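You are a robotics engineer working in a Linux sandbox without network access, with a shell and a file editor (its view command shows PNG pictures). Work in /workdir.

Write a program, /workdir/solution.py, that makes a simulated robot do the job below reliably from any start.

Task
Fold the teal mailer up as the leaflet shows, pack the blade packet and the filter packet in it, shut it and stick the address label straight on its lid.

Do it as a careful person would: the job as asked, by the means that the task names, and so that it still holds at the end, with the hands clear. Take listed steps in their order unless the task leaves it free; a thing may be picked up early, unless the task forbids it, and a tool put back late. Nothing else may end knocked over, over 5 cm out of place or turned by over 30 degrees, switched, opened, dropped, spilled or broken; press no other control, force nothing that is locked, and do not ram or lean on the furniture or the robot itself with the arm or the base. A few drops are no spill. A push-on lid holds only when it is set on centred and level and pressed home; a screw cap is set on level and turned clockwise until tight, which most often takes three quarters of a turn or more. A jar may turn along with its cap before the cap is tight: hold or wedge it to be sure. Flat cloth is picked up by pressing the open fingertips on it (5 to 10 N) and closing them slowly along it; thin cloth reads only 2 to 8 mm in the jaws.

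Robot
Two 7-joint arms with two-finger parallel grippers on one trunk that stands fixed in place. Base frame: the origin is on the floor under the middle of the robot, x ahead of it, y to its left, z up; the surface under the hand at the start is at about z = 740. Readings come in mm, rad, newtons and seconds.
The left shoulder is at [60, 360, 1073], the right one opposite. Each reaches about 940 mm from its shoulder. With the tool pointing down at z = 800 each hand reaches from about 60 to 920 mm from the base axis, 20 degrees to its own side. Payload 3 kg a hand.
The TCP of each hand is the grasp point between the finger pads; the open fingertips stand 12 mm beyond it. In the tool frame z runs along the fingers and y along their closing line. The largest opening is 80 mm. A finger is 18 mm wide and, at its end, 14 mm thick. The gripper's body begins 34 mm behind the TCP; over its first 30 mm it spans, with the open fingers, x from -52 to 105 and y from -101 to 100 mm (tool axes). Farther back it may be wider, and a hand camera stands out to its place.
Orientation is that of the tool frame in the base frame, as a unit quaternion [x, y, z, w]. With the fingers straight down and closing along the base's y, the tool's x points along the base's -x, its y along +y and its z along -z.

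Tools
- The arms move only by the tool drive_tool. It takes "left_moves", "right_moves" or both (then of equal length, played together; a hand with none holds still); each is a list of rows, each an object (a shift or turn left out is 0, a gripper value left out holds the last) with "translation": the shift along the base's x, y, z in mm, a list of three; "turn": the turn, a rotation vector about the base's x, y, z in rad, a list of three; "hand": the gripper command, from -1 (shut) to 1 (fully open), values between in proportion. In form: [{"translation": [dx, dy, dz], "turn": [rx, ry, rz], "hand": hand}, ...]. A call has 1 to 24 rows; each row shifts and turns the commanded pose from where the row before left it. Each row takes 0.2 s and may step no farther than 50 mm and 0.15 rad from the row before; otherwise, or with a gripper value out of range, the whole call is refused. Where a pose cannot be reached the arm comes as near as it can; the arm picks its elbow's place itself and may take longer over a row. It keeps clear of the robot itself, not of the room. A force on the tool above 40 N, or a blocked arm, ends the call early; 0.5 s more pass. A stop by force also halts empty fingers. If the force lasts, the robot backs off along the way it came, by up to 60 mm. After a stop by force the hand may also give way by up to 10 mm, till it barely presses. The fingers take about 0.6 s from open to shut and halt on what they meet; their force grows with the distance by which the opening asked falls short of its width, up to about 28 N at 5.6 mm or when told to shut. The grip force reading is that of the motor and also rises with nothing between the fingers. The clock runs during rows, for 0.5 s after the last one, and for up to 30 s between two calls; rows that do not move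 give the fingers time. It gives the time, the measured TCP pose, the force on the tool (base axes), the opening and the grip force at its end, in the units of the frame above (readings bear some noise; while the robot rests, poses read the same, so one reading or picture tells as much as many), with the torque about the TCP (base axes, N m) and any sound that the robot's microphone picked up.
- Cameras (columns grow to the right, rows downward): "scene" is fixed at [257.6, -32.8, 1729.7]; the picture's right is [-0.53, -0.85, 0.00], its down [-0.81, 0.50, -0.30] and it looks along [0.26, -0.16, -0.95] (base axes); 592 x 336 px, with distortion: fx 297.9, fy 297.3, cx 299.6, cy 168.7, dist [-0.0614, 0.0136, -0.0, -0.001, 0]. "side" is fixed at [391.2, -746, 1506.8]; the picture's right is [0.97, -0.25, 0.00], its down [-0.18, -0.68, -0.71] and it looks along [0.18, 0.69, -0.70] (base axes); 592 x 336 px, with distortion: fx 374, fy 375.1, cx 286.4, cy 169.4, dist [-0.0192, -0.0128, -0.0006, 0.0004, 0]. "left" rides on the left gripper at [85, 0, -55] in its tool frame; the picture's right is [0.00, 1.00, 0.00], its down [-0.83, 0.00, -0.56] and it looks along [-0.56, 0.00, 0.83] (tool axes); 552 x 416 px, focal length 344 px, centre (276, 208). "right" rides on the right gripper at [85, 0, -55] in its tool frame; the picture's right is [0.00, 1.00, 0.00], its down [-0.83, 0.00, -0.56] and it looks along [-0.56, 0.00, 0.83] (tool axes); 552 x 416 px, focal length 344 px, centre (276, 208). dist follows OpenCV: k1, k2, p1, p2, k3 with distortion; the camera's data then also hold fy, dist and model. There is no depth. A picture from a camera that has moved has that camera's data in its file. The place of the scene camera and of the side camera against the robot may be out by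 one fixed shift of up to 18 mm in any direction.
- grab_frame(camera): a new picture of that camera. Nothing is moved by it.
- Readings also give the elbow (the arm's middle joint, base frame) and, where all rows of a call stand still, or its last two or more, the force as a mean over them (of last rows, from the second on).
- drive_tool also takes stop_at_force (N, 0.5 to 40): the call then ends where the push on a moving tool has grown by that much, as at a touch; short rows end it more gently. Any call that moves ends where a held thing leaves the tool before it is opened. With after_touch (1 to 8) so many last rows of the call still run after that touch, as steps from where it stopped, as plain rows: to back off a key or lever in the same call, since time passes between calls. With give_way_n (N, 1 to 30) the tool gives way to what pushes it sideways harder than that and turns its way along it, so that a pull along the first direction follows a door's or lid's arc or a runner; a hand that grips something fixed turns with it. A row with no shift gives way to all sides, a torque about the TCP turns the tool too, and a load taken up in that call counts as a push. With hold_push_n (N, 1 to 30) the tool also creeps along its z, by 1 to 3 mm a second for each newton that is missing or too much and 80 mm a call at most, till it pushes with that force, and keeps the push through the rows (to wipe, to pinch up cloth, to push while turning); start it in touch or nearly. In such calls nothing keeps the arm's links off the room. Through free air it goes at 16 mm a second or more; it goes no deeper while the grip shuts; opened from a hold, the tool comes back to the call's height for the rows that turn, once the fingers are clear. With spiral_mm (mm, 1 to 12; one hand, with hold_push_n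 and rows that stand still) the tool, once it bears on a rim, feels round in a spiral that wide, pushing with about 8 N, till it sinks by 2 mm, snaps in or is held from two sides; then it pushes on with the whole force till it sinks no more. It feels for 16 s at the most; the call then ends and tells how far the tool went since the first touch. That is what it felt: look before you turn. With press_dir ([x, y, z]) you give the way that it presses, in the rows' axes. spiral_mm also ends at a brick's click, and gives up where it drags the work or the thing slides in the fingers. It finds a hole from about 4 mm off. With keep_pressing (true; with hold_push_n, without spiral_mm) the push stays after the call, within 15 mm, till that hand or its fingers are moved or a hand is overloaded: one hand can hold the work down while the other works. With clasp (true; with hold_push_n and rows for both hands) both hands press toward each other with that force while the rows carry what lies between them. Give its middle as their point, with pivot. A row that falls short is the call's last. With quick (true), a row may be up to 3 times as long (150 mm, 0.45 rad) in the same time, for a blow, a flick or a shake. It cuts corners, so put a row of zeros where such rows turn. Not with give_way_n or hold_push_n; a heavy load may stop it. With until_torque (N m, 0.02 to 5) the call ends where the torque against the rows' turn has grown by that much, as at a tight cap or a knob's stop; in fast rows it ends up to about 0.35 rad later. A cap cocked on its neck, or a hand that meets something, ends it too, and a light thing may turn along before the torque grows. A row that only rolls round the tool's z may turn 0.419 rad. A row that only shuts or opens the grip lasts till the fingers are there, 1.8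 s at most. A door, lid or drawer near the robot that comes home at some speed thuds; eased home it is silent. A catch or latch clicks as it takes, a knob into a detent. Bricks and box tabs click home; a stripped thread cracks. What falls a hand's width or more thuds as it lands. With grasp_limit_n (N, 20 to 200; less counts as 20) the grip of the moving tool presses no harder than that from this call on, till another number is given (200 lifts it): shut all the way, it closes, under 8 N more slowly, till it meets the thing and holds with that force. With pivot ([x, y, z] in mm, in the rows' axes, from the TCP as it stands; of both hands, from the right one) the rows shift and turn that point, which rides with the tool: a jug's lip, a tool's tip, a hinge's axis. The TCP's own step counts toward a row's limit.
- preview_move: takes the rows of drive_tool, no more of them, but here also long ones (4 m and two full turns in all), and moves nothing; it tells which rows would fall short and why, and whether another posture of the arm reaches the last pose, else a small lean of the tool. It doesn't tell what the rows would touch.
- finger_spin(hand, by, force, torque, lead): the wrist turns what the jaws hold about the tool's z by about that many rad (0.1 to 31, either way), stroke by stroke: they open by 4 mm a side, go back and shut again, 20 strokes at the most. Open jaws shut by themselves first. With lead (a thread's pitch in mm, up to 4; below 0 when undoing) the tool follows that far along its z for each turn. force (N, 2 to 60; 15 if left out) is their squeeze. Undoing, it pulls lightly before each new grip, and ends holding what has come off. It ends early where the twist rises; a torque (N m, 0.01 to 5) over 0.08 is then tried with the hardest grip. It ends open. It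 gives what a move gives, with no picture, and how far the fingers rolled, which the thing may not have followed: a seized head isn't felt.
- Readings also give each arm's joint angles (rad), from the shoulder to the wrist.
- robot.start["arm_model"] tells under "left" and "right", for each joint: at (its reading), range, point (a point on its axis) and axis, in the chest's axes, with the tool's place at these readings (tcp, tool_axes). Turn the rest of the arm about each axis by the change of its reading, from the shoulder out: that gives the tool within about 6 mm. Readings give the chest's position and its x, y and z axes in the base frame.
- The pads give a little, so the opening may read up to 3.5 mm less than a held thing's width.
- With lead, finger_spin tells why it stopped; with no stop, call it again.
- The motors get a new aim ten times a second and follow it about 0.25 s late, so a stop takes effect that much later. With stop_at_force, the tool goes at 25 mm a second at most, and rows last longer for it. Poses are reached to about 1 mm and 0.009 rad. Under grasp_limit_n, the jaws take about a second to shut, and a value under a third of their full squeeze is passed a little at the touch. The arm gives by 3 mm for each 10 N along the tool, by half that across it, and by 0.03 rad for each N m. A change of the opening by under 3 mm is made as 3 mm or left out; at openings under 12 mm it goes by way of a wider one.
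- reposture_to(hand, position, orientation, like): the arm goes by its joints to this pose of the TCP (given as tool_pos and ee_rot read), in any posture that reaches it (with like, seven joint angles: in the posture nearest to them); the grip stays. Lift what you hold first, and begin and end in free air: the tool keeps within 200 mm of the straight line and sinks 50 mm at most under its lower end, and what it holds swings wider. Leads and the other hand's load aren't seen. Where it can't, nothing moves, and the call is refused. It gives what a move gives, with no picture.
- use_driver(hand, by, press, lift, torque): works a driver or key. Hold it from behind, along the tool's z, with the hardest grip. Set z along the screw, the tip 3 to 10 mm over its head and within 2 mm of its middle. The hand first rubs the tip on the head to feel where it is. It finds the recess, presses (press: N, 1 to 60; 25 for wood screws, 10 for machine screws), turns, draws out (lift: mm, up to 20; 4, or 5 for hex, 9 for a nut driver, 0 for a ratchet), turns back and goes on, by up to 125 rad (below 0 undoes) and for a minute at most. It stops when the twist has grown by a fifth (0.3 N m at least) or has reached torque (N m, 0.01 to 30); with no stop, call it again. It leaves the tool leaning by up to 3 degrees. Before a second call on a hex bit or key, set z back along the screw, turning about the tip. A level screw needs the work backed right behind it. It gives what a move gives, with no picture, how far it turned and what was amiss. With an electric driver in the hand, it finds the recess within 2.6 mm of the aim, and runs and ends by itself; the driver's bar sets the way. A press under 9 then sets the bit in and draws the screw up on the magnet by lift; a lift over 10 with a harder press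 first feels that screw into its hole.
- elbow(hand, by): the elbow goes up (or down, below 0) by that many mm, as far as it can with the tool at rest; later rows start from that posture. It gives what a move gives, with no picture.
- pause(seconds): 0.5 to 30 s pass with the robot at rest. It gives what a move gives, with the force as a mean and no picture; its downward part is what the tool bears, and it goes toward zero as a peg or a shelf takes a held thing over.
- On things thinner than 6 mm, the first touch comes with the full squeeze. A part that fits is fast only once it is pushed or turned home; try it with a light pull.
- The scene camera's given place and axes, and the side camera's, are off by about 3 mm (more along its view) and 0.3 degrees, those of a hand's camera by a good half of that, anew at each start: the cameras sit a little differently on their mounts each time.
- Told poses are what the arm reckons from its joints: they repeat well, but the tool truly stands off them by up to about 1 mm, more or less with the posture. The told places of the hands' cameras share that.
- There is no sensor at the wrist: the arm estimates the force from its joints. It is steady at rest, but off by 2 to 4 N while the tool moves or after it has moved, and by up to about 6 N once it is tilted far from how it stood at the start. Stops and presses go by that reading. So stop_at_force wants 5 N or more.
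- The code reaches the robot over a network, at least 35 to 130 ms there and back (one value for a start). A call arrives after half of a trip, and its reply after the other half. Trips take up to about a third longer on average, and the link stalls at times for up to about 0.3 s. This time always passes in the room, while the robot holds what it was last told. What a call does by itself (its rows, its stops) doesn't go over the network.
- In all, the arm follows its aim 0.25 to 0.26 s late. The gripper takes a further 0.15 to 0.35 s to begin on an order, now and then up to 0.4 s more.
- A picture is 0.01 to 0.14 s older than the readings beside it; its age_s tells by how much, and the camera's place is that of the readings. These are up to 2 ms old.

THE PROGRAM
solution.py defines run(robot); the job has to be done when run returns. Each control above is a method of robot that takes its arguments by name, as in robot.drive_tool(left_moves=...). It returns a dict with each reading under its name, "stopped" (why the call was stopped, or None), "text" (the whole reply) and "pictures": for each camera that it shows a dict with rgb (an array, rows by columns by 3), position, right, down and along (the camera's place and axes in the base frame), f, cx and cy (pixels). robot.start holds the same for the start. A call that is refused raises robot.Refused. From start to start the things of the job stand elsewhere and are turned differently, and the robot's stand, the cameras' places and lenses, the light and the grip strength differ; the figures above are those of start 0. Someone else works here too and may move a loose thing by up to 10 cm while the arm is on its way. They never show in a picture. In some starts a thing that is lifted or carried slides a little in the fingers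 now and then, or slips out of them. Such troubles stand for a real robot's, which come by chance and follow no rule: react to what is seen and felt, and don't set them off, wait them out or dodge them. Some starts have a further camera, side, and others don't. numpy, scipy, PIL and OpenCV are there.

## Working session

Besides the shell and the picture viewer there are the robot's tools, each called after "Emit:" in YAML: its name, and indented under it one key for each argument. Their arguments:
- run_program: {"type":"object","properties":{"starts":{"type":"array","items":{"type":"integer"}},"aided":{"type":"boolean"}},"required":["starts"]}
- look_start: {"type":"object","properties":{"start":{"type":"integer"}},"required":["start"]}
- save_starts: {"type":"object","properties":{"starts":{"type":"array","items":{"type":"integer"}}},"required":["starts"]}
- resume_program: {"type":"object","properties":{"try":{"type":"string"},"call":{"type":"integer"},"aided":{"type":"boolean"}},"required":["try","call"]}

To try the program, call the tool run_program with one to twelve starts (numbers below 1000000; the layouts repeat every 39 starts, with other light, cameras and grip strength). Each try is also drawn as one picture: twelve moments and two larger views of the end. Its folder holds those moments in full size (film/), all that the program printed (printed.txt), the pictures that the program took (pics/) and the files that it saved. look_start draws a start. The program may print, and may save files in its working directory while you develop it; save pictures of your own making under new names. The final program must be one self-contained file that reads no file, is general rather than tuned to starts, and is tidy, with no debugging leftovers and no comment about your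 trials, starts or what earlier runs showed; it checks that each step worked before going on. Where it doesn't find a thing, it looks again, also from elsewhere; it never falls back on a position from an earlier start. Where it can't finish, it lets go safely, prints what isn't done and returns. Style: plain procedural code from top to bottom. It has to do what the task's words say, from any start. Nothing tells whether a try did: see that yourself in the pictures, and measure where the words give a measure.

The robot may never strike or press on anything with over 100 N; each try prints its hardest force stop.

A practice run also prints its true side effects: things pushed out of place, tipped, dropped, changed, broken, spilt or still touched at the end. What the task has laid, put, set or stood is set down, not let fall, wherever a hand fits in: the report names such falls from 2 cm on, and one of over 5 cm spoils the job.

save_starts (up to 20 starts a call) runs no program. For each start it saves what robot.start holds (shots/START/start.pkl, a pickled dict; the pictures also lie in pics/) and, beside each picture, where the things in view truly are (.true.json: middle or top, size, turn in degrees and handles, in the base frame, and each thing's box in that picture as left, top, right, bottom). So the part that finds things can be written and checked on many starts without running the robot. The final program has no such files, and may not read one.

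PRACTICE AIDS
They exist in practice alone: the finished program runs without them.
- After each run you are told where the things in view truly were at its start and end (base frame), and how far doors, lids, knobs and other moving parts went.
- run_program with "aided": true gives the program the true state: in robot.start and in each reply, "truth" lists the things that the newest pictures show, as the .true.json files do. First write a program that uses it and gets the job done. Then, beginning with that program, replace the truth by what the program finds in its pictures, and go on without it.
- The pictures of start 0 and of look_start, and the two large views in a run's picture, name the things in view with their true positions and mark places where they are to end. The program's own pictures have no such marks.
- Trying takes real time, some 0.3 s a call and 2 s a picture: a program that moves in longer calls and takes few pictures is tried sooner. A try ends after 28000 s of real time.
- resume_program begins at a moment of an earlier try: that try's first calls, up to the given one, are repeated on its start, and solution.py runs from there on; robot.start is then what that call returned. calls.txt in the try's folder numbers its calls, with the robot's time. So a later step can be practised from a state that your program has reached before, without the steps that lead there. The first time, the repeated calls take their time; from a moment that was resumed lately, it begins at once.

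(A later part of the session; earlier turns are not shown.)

Emit:
resume_program:
  try: "019_start31"
  call: 15
  aided: true

```text
start 31: the program ran to its end; ended at 360 s after 35 calls; force stops 2, the hardest at 40 N; side effects: spares box is still touched; picture: runs/020_start31/film.png
truly, at the start (base frame, mm): teal mailer middle [595.0, -122.0, 741.0], turned -90.0 degrees; blade packet middle [574.0, 214.0, 748.0], turned 47.0 degrees; teal mailer inside top [599.0, -122.0, 743.0], turned -90.0 degrees; filter packet middle [721.0, 181.0, 748.0], turned -72.0 degrees; address label middle [614.0, -404.0, 815.0], turned -94.0 degrees; teal mailer right front ear middle [514.0, -231.0, 741.0], turned to -0.0 degrees (shut 90.0, open 0.0); teal mailer right outer wall middle [595.0, -240.0, 741.0], turned to -0.0 degrees (shut 90.0, open 0.0); teal mailer right wall top middle [596.0, -272.0, 741.0], turned to 0.0 degrees (shut 90.0, open 0.0); teal mailer right inner wall middle [596.0, -304.0, 741.0], turned to 0.0 degrees (shut 90.0, open 0.0); teal mailer left inner wall middle [594.0, 59.0, 741.0], turned to 0.0 degrees (shut 90.0, open 0.0); teal mailer front wall middle [512.0, -123.0, 741.0], turned to 0.0 degrees (shut 90.0, open 0.0); teal mailer left wall top middle [594.0, 28.0, 741.0], turned to 0.0 degrees (shut 90.0, open 0.0); label feeder middle [659.0, -407.0, 777.0], turned -94.0 degrees; teal mailer left front ear middle [512.0, -14.0, 741.0], turned to -0.0 degrees (shut 90.0, open 0.0); teal mailer right back ear middle [677.0, -230.0, 741.0], turned to 0.0 degrees (shut 90.0, open 0.0); teal mailer left outer wall middle [594.0, -5.0, 741.0], turned to -0.0 degrees (shut 90.0, open 0.0)
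truly, at the end (base frame, mm): teal mailer middle [571.0, -69.0, 741.0], turned -90.0 degrees; blade packet middle [574.0, 214.0, 748.0], turned 47.0 degrees; teal mailer inside top [575.0, -69.0, 743.0], turned -90.0 degrees; filter packet middle [721.0, 181.0, 748.0], turned -72.0 degrees; address label middle [614.0, -404.0, 815.0], turned -94.0 degrees; teal mailer front wall middle [511.0, -69.0, 770.0], turned to 78.0 degrees (shut 90.0, open 0.0); teal mailer left lid wing middle [735.0, 30.0, 742.0], turned to 1.0 degrees (shut 90.0, open 0.0); teal mailer left front ear middle [510.0, 40.0, 768.0], turned to -0.4 degrees (shut 90.0, open 0.0); teal mailer back wall middle [654.0, -68.0, 741.0], turned to -0.0 degrees (shut 90.0, open 0.0); teal mailer left outer wall middle [570.0, 49.0, 742.0], turned to 0.2 degrees (shut 90.0, open 0.0); teal mailer left back ear middle [652.0, 40.0, 744.0], turned to 6.2 degrees (shut 90.0, open 0.0); teal mailer right front ear middle [511.0, -177.0, 769.0], turned to 0.1 degrees (shut 90.0, open 0.0); teal mailer right outer wall middle [571.0, -186.0, 741.0], turned to 0.0 degrees (shut 90.0, open 0.0); teal mailer left wall top middle [570.0, 81.0, 742.0], turned to 0.9 degrees (shut 90.0, open 0.0); teal mailer lid middle [735.0, -68.0, 741.0], turned to 0.0 degrees (shut 90.0, open 0.0); teal mailer right back ear middle [652.0, -177.0, 742.0], turned to 0.8 degrees (shut 90.0, open 0.0)
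truly, parts that move: teal mailer right front ear turns from 90 (shut) to 0 (open) degrees: -0 at the start, -0.1 to 0.1 on the way, 0.1 at the end; teal mailer right outer wall turns from 90 (shut) to 0 (open) degrees: -0 at the start, -0 to 2.6 on the way, 0 at the end; teal mailer right wall top turns from 90 (shut) to 0 (open) degrees: 0 at the start, 0 to 2.3 on the way, 0.8 at the end; teal mailer right inner wall turns from 90 (shut) to 0 (open) degrees: 0 at the start, 0 to 1.3 on the way, 1.3 at the end; teal mailer left inner wall turns from 90 (shut) to 0 (open) degrees: 0 at the start, -1.1 to 0.8 on the way, 0.6 at the end; teal mailer front wall turns from 90 (shut) to 0 (open) degrees: 0 at the start, 0 to 131.9 on the way, 78 at the end; teal mailer left wall top turns from 90 (shut) to 0 (open) degrees: 0 at the start, -2.1 to 1.3 on the way, 0.9 at the end; teal mailer left front ear turns from 90 (shut) to 0 (open) degrees: -0 at the start, -0.5 to -0 on the way, -0.4 at the end
T left [ 56.2 -62.8  -0.9] 0.33 []
  SHORT right [ 3.8 -0.8  2.3] 0.033 []
#9 down | l tip[-54.6, 109.2, 30.7] F[-9.6, 6.0, 6.4] g0.0 | r tip[48.4, -54.9, 38.3] F[12.3, -7.4, 6.1] g2.9 | box[7, -2, 3] y-92.0 t1 | fw=92 lbe=23 llw=1 low=2 lwt=1 riw=1 row=1 rwt=1
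#15 held | l tip[-47.4, 105.1, 31.0] F[-1.7, 2.0, 4.3] g0.0 | r tip[1.0, -25.4, 2.9] F[5.8, -4.9, 23.5] g70.1 | box[13, -5, 1] y-90.0 t0 | fw=78 lbe=6 llw=1 lwt=1
  STOP stopped in row 8 (right hand): the force on the tool passed its limit at 40 N (the readings are from after the stop); the commanded pose is now the measured one
#16 bw 60 | l tip[-49.0, 84.5, 81.0] F[0.5, -1.6, 0.9] g0.0 | r tip[0.2, -26.0, 3.2] F[-2.0, -1.6, 3.3] g70.3 | box[13, -5, 1] y-90.0 t0 | fw=78 lbe=6 llw=1 lwt=1 rbe=1
#17 bw 106 | l tip[-109.8, 38.5, 118.9] F[-0.8, 0.2, 0.3] g0.0 | r tip[0.7, -25.5, 3.2] F[-1.0, -0.3, 0.1] g70.6 | box[13, -5, 1] y-90.0 t0 | fw=78 lbe=6 liw=1 lwt=1 rbe=1 rwt=1
#19 bw 45 | l tip[-109.9, 161.4, 61.0] F[0.6, -0.4, 1.1] g0.0 | r tip[0.7, -25.5, 3.2] F[-1.1, -0.0, -0.2] g70.6 | box[13, -5, 1] y-90.0 t0 | fw=78 lbe=6 llw=1 lwt=1 rbe=1
#20 bw 106 | l tip[-110.4, 37.8, 118.7] F[0.4, 0.8, 1.4] g0.0 | r tip[0.7, -25.6, 3.2] F[-0.9, -0.0, 0.6] g70.6 | box[13, -5, 1] y-90.0 t0 | fw=78 lbe=6 liw=1 lwt=1 rbe=1 rwt=1
#22 bw 50 | l tip[-109.6, 155.4, 70.2] F[-0.5, -0.8, 0.2] g0.0 | r tip[0.6, -25.6, 3.2] F[-0.6, -0.0, -0.2] g70.6 | box[13, -5, 1] y-90.0 t0 | fw=78 lbe=6 llw=1 lwt=1 rbe=1
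#23 bw 106 | l tip[-110.2, 38.1, 119.1] F[0.1, -1.0, -0.7] g0.0 | r tip[0.7, -25.6, 3.2] F[-0.7, 0.7, -0.7] g70.6 | box[13, -4, 1] y-90.0 t0 | fw=78 lbe=6 liw=1 lwt=1 rbe=1 rwt=1
#25 bw 50 | l tip[-109.8, 155.1, 69.8] F[0.3, -0.5, 0.9] g0.0 | r tip[0.7, -25.6, 3.2] F[-1.0, 0.6, -1.0] g70.3 | box[13, -4, 1] y-90.0 t0 | fw=78 lbe=6 llw=1 lwt=1 rbe=1
#26 bw 106 | l tip[-109.8, 38.4, 119.0] F[-1.0, 2.3, 0.1] g0.0 | r tip[0.7, -25.6, 3.2] F[0.1, 1.0, 0.0] g70.6 | box[13, -4, 1] y-90.0 t0 | fw=78 lbe=6 liw=1 lwt=1 rbe=1 rwt=1
#29 bw 50 | l tip[-109.4, 155.6, 69.8] F[-1.3, -0.3, 1.1] g0.0 | r tip[0.6, -25.5, 3.2] F[-0.9, 1.7, -0.2] g70.6 | box[13, -4, 1] y-90.0 t0 | fw=78 lbe=6 llw=1 lwt=1 rbe=1
#30 bw 106 | l tip[-109.9, 38.2, 119.2] F[0.4, 1.5, -0.5] g0.0 | r tip[0.7, -25.6, 3.2] F[1.2, 2.1, 0.0] g70.6 | box[13, -4, 1] y-90.0 t0 | fw=78 lbe=6 lwt=1 rbe=1 rwt=1
#35 bw 50 | l tip[-109.9, 154.8, 70.0] F[-1.1, -0.0, 1.1] g0.0 | r tip[0.7, -25.6, 3.2] F[1.3, 2.0, 0.1] g70.6 | box[13, -3, 1] y-90.0 t0 | fw=78 lbe=6 llw=1 lwt=1 rbe=1
```

```bash
cd /workdir && ls -la . dev tools runs && cat dev/lib.py
```

```text
.:
total 56
drwxr-xr-x 10 agent agent 4096 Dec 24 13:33 .
drwxr-xr-x 22 root  root  4096 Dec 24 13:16 ..
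drwxr-xr-x  2 agent agent 4096 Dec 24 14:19 __pycache__
drwxr-xr-x  2 agent agent 4096 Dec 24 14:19 dev
drwxr-xr-x  2 agent agent 4096 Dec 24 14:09 out
drwxr-xr-x  2 agent agent 4096 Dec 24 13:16 pics
drwxr-xr-x 20 agent agent 4096 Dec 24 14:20 runs
drwxr-xr-x 41 agent agent 4096 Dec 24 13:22 shots
-rw-r--r--  1 agent agent 9465 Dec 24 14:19 solution.py
drwxr-xr-x  3 agent agent 4096 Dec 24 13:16 start0
drwxr-xr-x  2 agent agent 4096 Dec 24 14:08 tools

dev:
total 36
drwxr-xr-x  2 agent agent 4096 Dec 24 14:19 .
drwxr-xr-x 10 agent agent 4096 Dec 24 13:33 ..
-rw-r--r--  1 agent agent 1857 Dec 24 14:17 a.py
-rw-r--r--  1 agent agent 1618 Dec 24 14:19 b.py
-rw-r--r--  1 agent agent 1303 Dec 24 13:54 e1.py
-rw-r--r--  1 agent agent  710 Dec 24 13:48 e2.py
-rw-r--r--  1 agent agent  845 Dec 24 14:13 e3.py
-rw-r--r--  1 agent agent 7847 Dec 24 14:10 lib.py

runs:
total 80
drwxr-xr-x 20 agent agent 4096 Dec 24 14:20 .
drwxr-xr-x 10 agent agent 4096 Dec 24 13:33 ..
drwxr-xr-x  4 agent agent 4096 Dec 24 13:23 003_start31
drwxr-xr-x  4 agent agent 4096 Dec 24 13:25 004_start31
drwxr-xr-x  4 agent agent 4096 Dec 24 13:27 005_start31
drwxr-xr-x  4 agent agent 4096 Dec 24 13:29 006_start31
drwxr-xr-x  4 agent agent 4096 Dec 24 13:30 007_start31
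drwxr-xr-x  4 agent agent 4096 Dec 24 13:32 008_start31
drwxr-xr-x  4 agent agent 4096 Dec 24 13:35 009_start31
drwxr-xr-x  4 agent agent 4096 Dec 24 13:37 010_start31
drwxr-xr-x  4 agent agent 4096 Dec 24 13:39 011_start31
drwxr-xr-x  4 agent agent 4096 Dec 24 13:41 012_start31
drwxr-xr-x  4 agent agent 4096 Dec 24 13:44 013_start31
drwxr-xr-x  4 agent agent 4096 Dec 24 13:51 014_start31
drwxr-xr-x  4 agent agent 4096 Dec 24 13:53 015_start31
drwxr-xr-x  4 agent agent 4096 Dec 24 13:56 016_start31
drwxr-xr-x  4 agent agent 4096 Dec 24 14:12 017_start31
drwxr-xr-x  4 agent agent 4096 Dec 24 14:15 018_start31
drwxr-xr-x  4 agent agent 4096 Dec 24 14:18 019_start31
drwxr-xr-x  4 agent agent 4096 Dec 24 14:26 020_start31

tools:
total 48
drwxr-xr-x  2 agent agent 4096 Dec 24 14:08 .
drwxr-xr-x 10 agent agent 4096 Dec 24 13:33 ..
-rw-r--r--  1 agent agent 3334 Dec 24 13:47 dry.py
-rw-r--r--  1 agent agent  972 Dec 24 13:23 geo.py
-rw-r--r--  1 agent agent 4543 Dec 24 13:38 geom.py
-rw-r--r--  1 agent agent 1927 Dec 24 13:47 kin.py
-rwxr-xr-x  1 agent agent  108 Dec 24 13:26 mk
-rw-r--r--  1 agent agent  814 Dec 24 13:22 mont.py
-rw-r--r--  1 agent agent 1370 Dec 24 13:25 rect.py
-rw-r--r--  1 agent agent  609 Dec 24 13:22 summ.py
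-rw-r--r--  1 agent agent  365 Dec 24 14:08 top.py
import numpy as np, cv2, json, os
from scipy.spatial.transform import Rotation as Rot, Slerp
S={}
HANDS=('left','right')
def A(*x): return np.array(x,float)
def unit(v): v=np.array(v,float); return v/np.linalg.norm(v)
def init(robot):
    S['robot']=robot; note(robot.start); S['grip']={'left':None,'right':None}
    sync()
def note(r):
    if 'left_tool_pos' in r: S['last']=r
    if 'truth' in r: S['truth']=r['truth']
    S['ncall']=S.get('ncall',-1)+1
    return r
def meas(h):
    r=S['last']; return np.array(r[h+'_tool_pos'],float),Rot.from_quat(r[h+'_ee_rot'])
def sync(hs=HANDS):
    for h in hs: S[h]=meas(h)
def force(h): return np.array(S['last'][h+'_ft_force'])
def T(name):
    for t in S['truth']:
        if t['name']==name or t['name']=='teal mailer '+name: return t
def angles():
    return ' '.join('%s=%.0f'%(''.join(w[0] for w in t['name'].split()[2:]) if t['name']!='teal mailer lid' else 'lid',t['now']) for t in sorted(S['truth'],key=lambda t:t['name']) if 'now' in t and 'mailer' in t['name'] and abs(t['now'])>0.6)
def set_frame(c,yaw):
    S['c']=A(c[0],c[1],740); S['Rm']=Rot.from_euler('z',yaw,degrees=True)
def W(p): return S['c']+S['Rm'].apply(p)
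def M(p): return S['Rm'].inv().apply(np.array(p)-S['c'])
def ori(z,x):
    "tool orientation in the mailer frame from approach z and rough x"
    z=unit(z); x=np.array(x,float); x=unit(x-z*(x@z))
    return Rot.from_matrix(np.c_[x,np.cross(z,x),z])
def pose(p,R,tip=(0,0,0)):
    "base-frame TCP pose that puts the tool point tip at mailer point p"
    Rw=S['Rm']*R
    return W(p)-Rw.apply(tip),Rw
def rows_for(h,wps,ns):
    p,R=S[h]; rows=[]
    for w,n in zip(wps,ns):
        if w is None: rows+=[{} for _ in range(n)]; continue
        dp=(w[0]-p)/n; dv=(w[1]*R.inv()).as_rotvec()/n
        for i in range(n):
            row={'translation':dp.tolist(),'turn':dv.tolist()}
            if len(w)>2 and w[2] is not None: row['hand']=float(np.clip(w[2]/40-1,-1,1))
            rows.append(row)
        p,R=w[0],w[1]
    return rows,(p,R)
def move(left=None,right=None,step=40,turn=0.13,hold=0,quiet=False,**kw):
    plan={h:(w if isinstance(w,list) else [w]) for h,w in(('left',left),('right',right)) if w is not None}
    m=max(len(w) for w in plan.values()); ns=[1]*m
    for h,wps in plan.items():
        wps+=[None]*(m-len(wps)); p,R=S[h]
        for i,w in enumerate(wps):
            if w is None: continue
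            ns[i]=max(ns[i],int(np.ceil(np.linalg.norm(w[0]-p)/step)),int(np.ceil((w[1]*R.inv()).magnitude()/turn))); p,R=w[0],w[1]
    rows={};end={}
    for h in plan: rows[h],end[h]=rows_for(h,plan[h],ns); rows[h]+=[{}]*hold
    N=sum(ns)+hold
    for k in range(0,N,24):
        r=note(S['robot'].drive_tool(**{h+'_moves':rows[h][k:k+24] for h in plan},**kw))
        if r['stopped']: break
    if r['stopped']: sync(plan); print('  STOP',r['stopped'])
    else:
        for h in plan: S[h]=end[h]
    for h in plan:
        e=meas(h)[0]-S[h][0]; a=(meas(h)[1]*S[h][1].inv()).magnitude()
        if np.linalg.norm(e)>4 or a>0.04: print('  SHORT',h,np.round(S['Rm'].inv().apply(e),1),round(a,3),extra(r)) if not quiet else None
    if 'sound' in r['text']: print('  ',extra(r))
    return r
def extra(r):
    return [l for l in r['text'].split('\n') if not l.startswith(('stops so far','stopped in','time:','left_','right_','chest ','left joints allow','right joints allow'))]
def show(tag='',hs=HANDS):
    s=tag
    for h in hs:
        p,R=meas(h); s+=' | %s tip%s F%s g%.1f'%(h[0],np.round(M(p+R.apply([0,0,12])),1).tolist(),np.round(S['Rm'].inv().apply(force(h)),1).tolist(),S['last'][h+'_finger_gap'])
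    m=T('teal mailer')
    if m: s+=' | box%s y%s t%s'%(np.round(M(m['centre'])).astype(int).tolist(),m['yaw'],m['tilt'])
    print('#%d'%S['ncall'],s,'|',angles())
    with open('log.jsonl','a') as f: f.write(json.dumps({'tag':tag,'n':S['ncall'],'truth':S.get('truth'),'c':S['c'].tolist(),'Rm':S['Rm'].as_quat().tolist(),**{k:v for k,v in S['last'].items() if k.startswith(('left_','right_'))}})+'\n')
def pic(c):
    return note(S['robot'].grab_frame(camera=c))
def pause(t=0.5): return note(S['robot'].pause(seconds=t))
def lean(deg,az):
    "approach vector of a tool whose body leans deg towards azimuth az"
    d,a=np.radians(deg),np.radians(az); return A(-np.sin(d)*np.cos(a),-np.sin(d)*np.sin(a),-np.cos(d))
TIP=A(0,0,12)
def refit():
    "frame from the truth"
    m=T('teal mailer'); yaw=m['yaw']
    for n,s in(('right outer wall',1),('left outer wall',-1)):
        pass
    a,b=T('right outer wall'),T('left outer wall')
    if a and b:
        d=np.array(a['pivot'])-b['pivot']; yaw=np.degrees(np.arctan2(d[1],d[0]))
    set_frame(m['centre'],yaw)
def ang(n):
    t=T(n); return t['now'] if t else None
def press(h,n,dirn=(0,0,-1),rows=4,keep=False):
    r=note(S['robot'].drive_tool(**{h+'_moves':[{}]*rows},hold_push_n=n,press_dir=S['Rm'].apply(dirn).tolist(),keep_pressing=keep))
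    if r['stopped'] or extra(r): print('  press',r['stopped'],extra(r))
    sync([h]); return r
def tipat(p,n,R,g=0):
    "pose with the fingertips' end face centred over p and just touching the plane through p that is pushed along n"
    n=unit(n); k=R.inv().apply(n); h=9*abs(k[0])+(14+g/2)*abs(k[1])
    return pose(np.array(p,float)-n*h,R,TIP)
def rectp(u0,u1,v0,v1): return [(u0,v0),(u1,v0),(u1,v1),(u0,v1)]
PAN={'base':(None,None,None,rectp(-87,87,-53,53)),
 'fw':('base',(0,-54),(-1,0),rectp(-85,85,-112,-55)),
 'bw':('base',(0,54),(1,0),rectp(-85,85,55,111)),
 'lid':('bw',(0,112),(1,0),rectp(-77,77,113,216)),
 'tf':('lid',(0,216.6),(1,0),[(-74,218),(74,218),(73,252),(60,268),(-60,268),(-73,252)])}
for s,n in((1,'r'),(-1,'l')):
    mir=lambda p:[(s*x,y) for x,y in p]
    PAN[n+'fe']=('fw',(s*85,0),(0,-s),mir([(86,-57),(134,-57),(134,-92),(110,-107),(86,-110)]))
    PAN[n+'be']=('bw',(s*85,0),(0,-s),mir([(86,57),(134,57),(134,92),(110,107),(86,110)]))
    PAN[n+'ow']=('base',(s*88.2,0),(0,-s),mir(rectp(89,146,-55,55)))
    PAN[n+'wt']=(n+'ow',(s*146.3,0),(0,-s),mir(rectp(146.3,153.1,-51,51)))
    PAN[n+'iw']=(n+'wt',(s*153.1,0),(0,-s),mir([(154,-51),(208,-47),(208,47),(154,51)]))
    PAN[n+'lw']=('lid',(s*77,0),(0,-s),mir([(78,114),(100,124),(118,148),(126,175),(122,198),(78,212)]))
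def frame(name,ang):
    par,pv,ax,_=PAN[name]
    if par is None: return Rot.identity(),A(0,0,1.5)
    R0,t0=frame(par,ang); R=Rot.from_rotvec(np.radians(ang.get(name,0))*A(*ax,0)); p=A(*pv,0)
    return R0*R,t0+R0.apply(p-R.apply(p))
def finger_points(g=0):
    P=[]
    for z in np.arange(12,-25,-1.5):
        w=14+max(0,-6-z)*12/18; d=9+max(0,-6-z)/9
        P+=[(x*d,y*(w+g/2),z-12) for x in np.linspace(-1,1,7) for y in np.linspace(-1,1,9) if abs(x)==1 or abs(y)==1]
    return np.array(P)
def touch(name,ang,spot,R,face=-1,gap=0):
    "fingertip position (mailer frame) that just touches the panel's outer (-1) or inner (+1) face with its centre over spot"
    Rp,tp=frame(name,ang); Q=(Rp.inv()*R).apply(finger_points())+A(*spot,0)
    poly=np.array(PAN[name][3],np.float32)
    on=[cv2.pointPolygonTest(poly,(float(q[0]),float(q[1])),False)>=0 for q in Q]
    return tp+Rp.apply(A(*spot,face*(1.5+gap+(-face*Q[on,2]).max())))
def at(p,R,g=None): return (*pose(p,R,TIP),g)
def tip(h):
    p,R=S[h]; return M(p+R.apply(TIP))
def rot(h): return S['Rm'].inv()*S[h][1]
def shift(h,d,g=None): return (S[h][0]+S['Rm'].apply(d),S[h][1],g)
DOWN=ori([0,0,-1],[0,-1,0])
def hold(h,p,R,n=20,g=None,keep=True):
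    "press on the card under fingertip position p"
    low=R.apply(finger_points(S['last'][h+'_finger_gap'] if g is None else g))[:,2].min()
    move(**{h:at(A(p[0],p[1],3-low+3),R,g)},step=25)
    press(h,n,rows=6,keep=keep)
def drag(h,c,yaw,n=8):
    "slide the pressed blank to centre c, yaw"
    p,R=tip(h),rot(h); set_frame(c,yaw)
    move(**{h:at(p,R)},step=8,turn=0.05,hold_push_n=n,press_dir=[0,0,-1],quiet=True); sync([h])
```

```bash
cd /workdir && cat dev/a.py dev/b.py && head -c 6000 runs/020_start31/printed.txt && ls runs/020_start31/pics
```

```text
EDGE=465
SIDE={'left':-1,'right':1}
def slide(n=5,**plan):
    move(**plan,step=5,turn=0.05,hold_push_n=n,press_dir=[0,0,-1],quiet=True); sync(plan)
def to_edge(c,yaw):
    R={h:ori([0,0,-1],[-SIDE[h],0,0]) for h in HANDS}
    corner={h:A(SIDE[h]*143.5,69,0) for h in HANDS}
    off={h:A(SIDE[h]*6,6,0) for h in HANDS}
    move(**{h:at(corner[h]+off[h]+A(0,0,120),R[h],0) for h in HANDS})
    move(**{h:at(corner[h]+off[h]+A(0,0,2.5),R[h],0) for h in HANDS},step=20)
    r=note(S['robot'].drive_tool(left_moves=[{}]*5,right_moves=[{}]*5,hold_push_n=5,press_dir=[0,0,-1])); sync(); show('down')
    def here(h): return at(A(*corner[h][:2],tip(h)[2]),R[h])
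    slide(**{h:here(h) for h in HANDS}); show('in')
    c0,y0=S['c'][:2].copy(),S['Rm'].as_euler('zyx',degrees=True)[0]; way={h:[] for h in HANDS}
    for k in np.linspace(0,1,5)[1:]:
        set_frame(c0+k*(A(*c)-c0),y0+k*(yaw-y0))
        for h in HANDS: way[h].append(here(h))
    slide(**way); show('pushed')
    move(**{h:[shift(h,off[h]*0.4+A(0,0,5)),shift(h,A(0,0,100))] for h in HANDS})
def front_wall():
    Rh=ori(lean(42,90),[0,-1,0]); Rf=ori(lean(44,-90),[0,1,0]); u=-32
    move(right=at(A(12,28,60),Rh,80),left=at(A(u,-135,70),Rf,0))
    move(right=at(A(12,28,11.5),Rh),left=at(A(u,-135,-18),Rf),step=15)
    move(left=at(A(u,-103,-20),Rf),step=10)
    press('right',14,rows=8,keep=True); show('held')
    def sweep(a,b):
        move(left=[at(touch('fw',{'fw':t},(u,-100),Rf),Rf) for t in np.linspace(a,b,int(abs(a-b)/8)+2)],step=10,hold=2,quiet=True); show('fw %d'%b)
    sweep(0,60); sweep(60,137); pause(20); sweep(137,70); 
    move(left=[shift('left',[0,-25,10]),shift('left',[-40,-40,120])],right=[shift('right',[0,0,30]),shift('right',[0,0,120])]); show('up')
def run(robot):
    init(robot); refit(); to_edge((EDGE+85,-60),-90); refit(); print(S['c']); front_wall(); pic('side')
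SIDE={'left':-1,'right':1}
def turned(h,pivot,rotvec,g=None):
    "the hand's pose turned about a mailer-frame point"
    Q=Rot.from_rotvec(np.radians(rotvec)); return at(A(*pivot)+Q.apply(tip(h)-pivot),Q*rot(h),g)
def pinch_front(h,u):
    R=ori([0,0,-1],[SIDE[h],0,0])
    move(**{h:at(A(u,-60,110),R,50)}); move(**{h:[at(A(u,-60,36),R)]},step=20)
    move(**{h:at(A(u,-54,36),R,0)},step=2,hold=4); show('pinched',[h])
def back_wall():
    Rh=ori(lean(52,180),[1,0,0])
    move(left=at(A(-200,0,160),ori([0,0,-1],[0,1,0])))
    pinch_front('right',45)
    move(right=shift('right',[0,20,0]),step=10); set_frame(W([0,20,0]),S['Rm'].as_euler('zyx',degrees=True)[0]); show('moved',['right'])
    flat=(*S['right'],None)
    move(right=turned('right',(208,0,0),(0,14,0)),left=at(A(-165,170,70),Rh),step=20); show('tilt',['right']); print(T('left lid wing')); pic('side')
    move(left=[at(A(-155,170,28),Rh),at(A(-110,170,28),Rh)],step=12)
    move(right=flat,step=8); show('down')
    move(right=shift('right',[0,0,0],50),hold=3); move(right=shift('right',[0,0,70]))
    move(right=at(A(0,-26,90),DOWN,70)); move(right=at(A(0,-26,14),DOWN),step=20); move(right=at(A(0,-26,5),DOWN),step=3); press('right',24,rows=6,keep=True); show('held')
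    def sweep(a,b): 
        move(left=[at(touch('llw',{'bw':t},(-110,172),Rh),Rh) for t in np.linspace(a,b,int(abs(a-b)/7)+2)],step=20,hold=2); show('bw %d'%b)
    sweep(25,60); sweep(60,106); pic('side'); sweep(106,45)
    for n in (1,1,2,4):
        sweep(50,106)
        for i in range(n): pause(30)
        sweep(106,50)
def run(robot):
    init(robot); refit(); back_wall()
  SHORT left [ 55.7 -56.8  -2.5] 0.332 ['left hand out of reach, approached as far as the arm can: row 4 (row 4: joint 5, 6 at its end (1 is at the shoulder); short by 17.0 mm and 0.07 rad)']
  STOP stopped in row 9 (right hand): the force on the tool passed its limit at 40 N (the readings are from after the stop); the commanded pose is now the measured one
#4 pinched | r tip[45.3, -53.2, 36.1] F[-2.7, 1.1, 0.2] g2.6 | box[0, 1, 2] y-91.0 t0 | fw=90 rbe=1
#5 moved | r tip[45.4, -53.5, 35.9] F[0.7, 0.1, -0.6] g2.6 | box[1, 0, 2] y-91.0 t0 | fw=90 rbe=1
  SHORT left [ 60.6 -64.9  -1.6] 0.343 []
#6 tilt | r tip[59.7, -52.9, 73.9] F[-2.0, 0.8, -1.0] g2.6 | box[7, 1, 45] y-91.0 t15 | bw=1 fw=84 lbe=-2 liw=-1 low=-9 lwt=-2 lid=1 row=2 rwt=2
{'name': 'teal mailer left lid wing', 'centre': [741.0, 32.0, 793.0], 'handles': [[753.0, 52.0, 797.0]], 'moves': 'turns', 'axis': [1.0, 0.0, -0.07], 'pivot': [739.0, 12.0, 788.0], 'now': 0.0, 'shut_open': [90.0, 0.0]}
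  SHORT left [ 56.2 -62.8  -0.9] 0.33 []
  SHORT right [ 3.8 -0.8  2.3] 0.033 []
#9 down | l tip[-54.6, 109.2, 30.7] F[-9.6, 6.0, 6.4] g0.0 | r tip[48.4, -54.9, 38.3] F[12.3, -7.4, 6.1] g2.9 | box[7, -2, 3] y-92.0 t1 | fw=92 lbe=23 llw=1 low=2 lwt=1 riw=1 row=1 rwt=1
#15 held | l tip[-47.4, 105.1, 31.0] F[-1.7, 2.0, 4.3] g0.0 | r tip[1.0, -25.4, 2.9] F[5.8, -4.9, 23.5] g70.1 | box[13, -5, 1] y-90.0 t0 | fw=78 lbe=6 llw=1 lwt=1
  STOP stopped in row 8 (right hand): the force on the tool passed its limit at 40 N (the readings are from after the stop); the commanded pose is now the measured one
#16 bw 60 | l tip[-49.0, 84.5, 81.0] F[0.5, -1.6, 0.9] g0.0 | r tip[0.2, -26.0, 3.2] F[-2.0, -1.6, 3.3] g70.3 | box[13, -5, 1] y-90.0 t0 | fw=78 lbe=6 llw=1 lwt=1 rbe=1
#17 bw 106 | l tip[-109.8, 38.5, 118.9] F[-0.8, 0.2, 0.3] g0.0 | r tip[0.7, -25.5, 3.2] F[-1.0, -0.3, 0.1] g70.6 | box[13, -5, 1] y-90.0 t0 | fw=78 lbe=6 liw=1 lwt=1 rbe=1 rwt=1
#19 bw 45 | l tip[-109.9, 161.4, 61.0] F[0.6, -0.4, 1.1] g0.0 | r tip[0.7, -25.5, 3.2] F[-1.1, -0.0, -0.2] g70.6 | box[13, -5, 1] y-90.0 t0 | fw=78 lbe=6 llw=1 lwt=1 rbe=1
#20 bw 106 | l tip[-110.4, 37.8, 118.7] F[0.4, 0.8, 1.4] g0.0 | r tip[0.7, -25.6, 3.2] F[-0.9, -0.0, 0.6] g70.6 | box[13, -5, 1] y-90.0 t0 | fw=78 lbe=6 liw=1 lwt=1 rbe=1 rwt=1
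#22 bw 50 | l tip[-109.6, 155.4, 70.2] F[-0.5, -0.8, 0.2] g0.0 | r tip[0.6, -25.6, 3.2] F[-0.6, -0.0, -0.2] g70.6 | box[13, -5, 1] y-90.0 t0 | fw=78 lbe=6 llw=1 lwt=1 rbe=1
#23 bw 106 | l tip[-110.2, 38.1, 119.1] F[0.1, -1.0, -0.7] g0.0 | r tip[0.7, -25.6, 3.2] F[-0.7, 0.7, -0.7] g70.6 | box[13, -4, 1] y-90.0 t0 | fw=78 lbe=6 liw=1 lwt=1 rbe=1 rwt=1
#25 bw 50 | l tip[-109.8, 155.1, 69.8] F[0.3, -0.5, 0.9] g0.0 | r tip[0.7, -25.6, 3.2] F[-1.0, 0.6, -1.0] g70.3 | box[13, -4, 1] y-90.0 t0 | fw=78 lbe=6 llw=1 lwt=1 rbe=1
#26 bw 106 | l tip[-109.8, 38.4, 119.0] F[-1.0, 2.3, 0.1] g0.0 | r tip[0.7, -25.6, 3.2] F[0.1, 1.0, 0.0] g70.6 | box[13, -4, 1] y-90.0 t0 | fw=78 lbe=6 liw=1 lwt=1 rbe=1 rwt=1
#29 bw 50 | l tip[-109.4, 155.6, 69.8] F[-1.3, -0.3, 1.1] g0.0 | r tip[0.6, -25.5, 3.2] F[-0.9, 1.7, -0.2] g70.6 | box[13, -4, 1] y-90.0 t0 | fw=78 lbe=6 llw=1 lwt=1 rbe=1
#30 bw 106 | l tip[-109.9, 38.2, 119.2] F[0.4, 1.5, -0.5] g0.0 | r tip[0.7, -25.6, 3.2] F[1.2, 2.1, 0.0] g70.6 | box[13, -4, 1] y-90.0 t0 | fw=78 lbe=6 lwt=1 rbe=1 rwt=1
#35 bw 50 | l tip[-109.9, 154.8, 70.0] F[-1.1, -0.0, 1.1] g0.0 | r tip[0.7, -25.6, 3.2] F[1.3, 2.0, 0.1] g70.6 | box[13, -3, 1] y-90.0 t0 | fw=78 lbe=6 llw=1 lwt=1 rbe=1
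032_side.json
032_side.png
046_side.json
046_side.png
```

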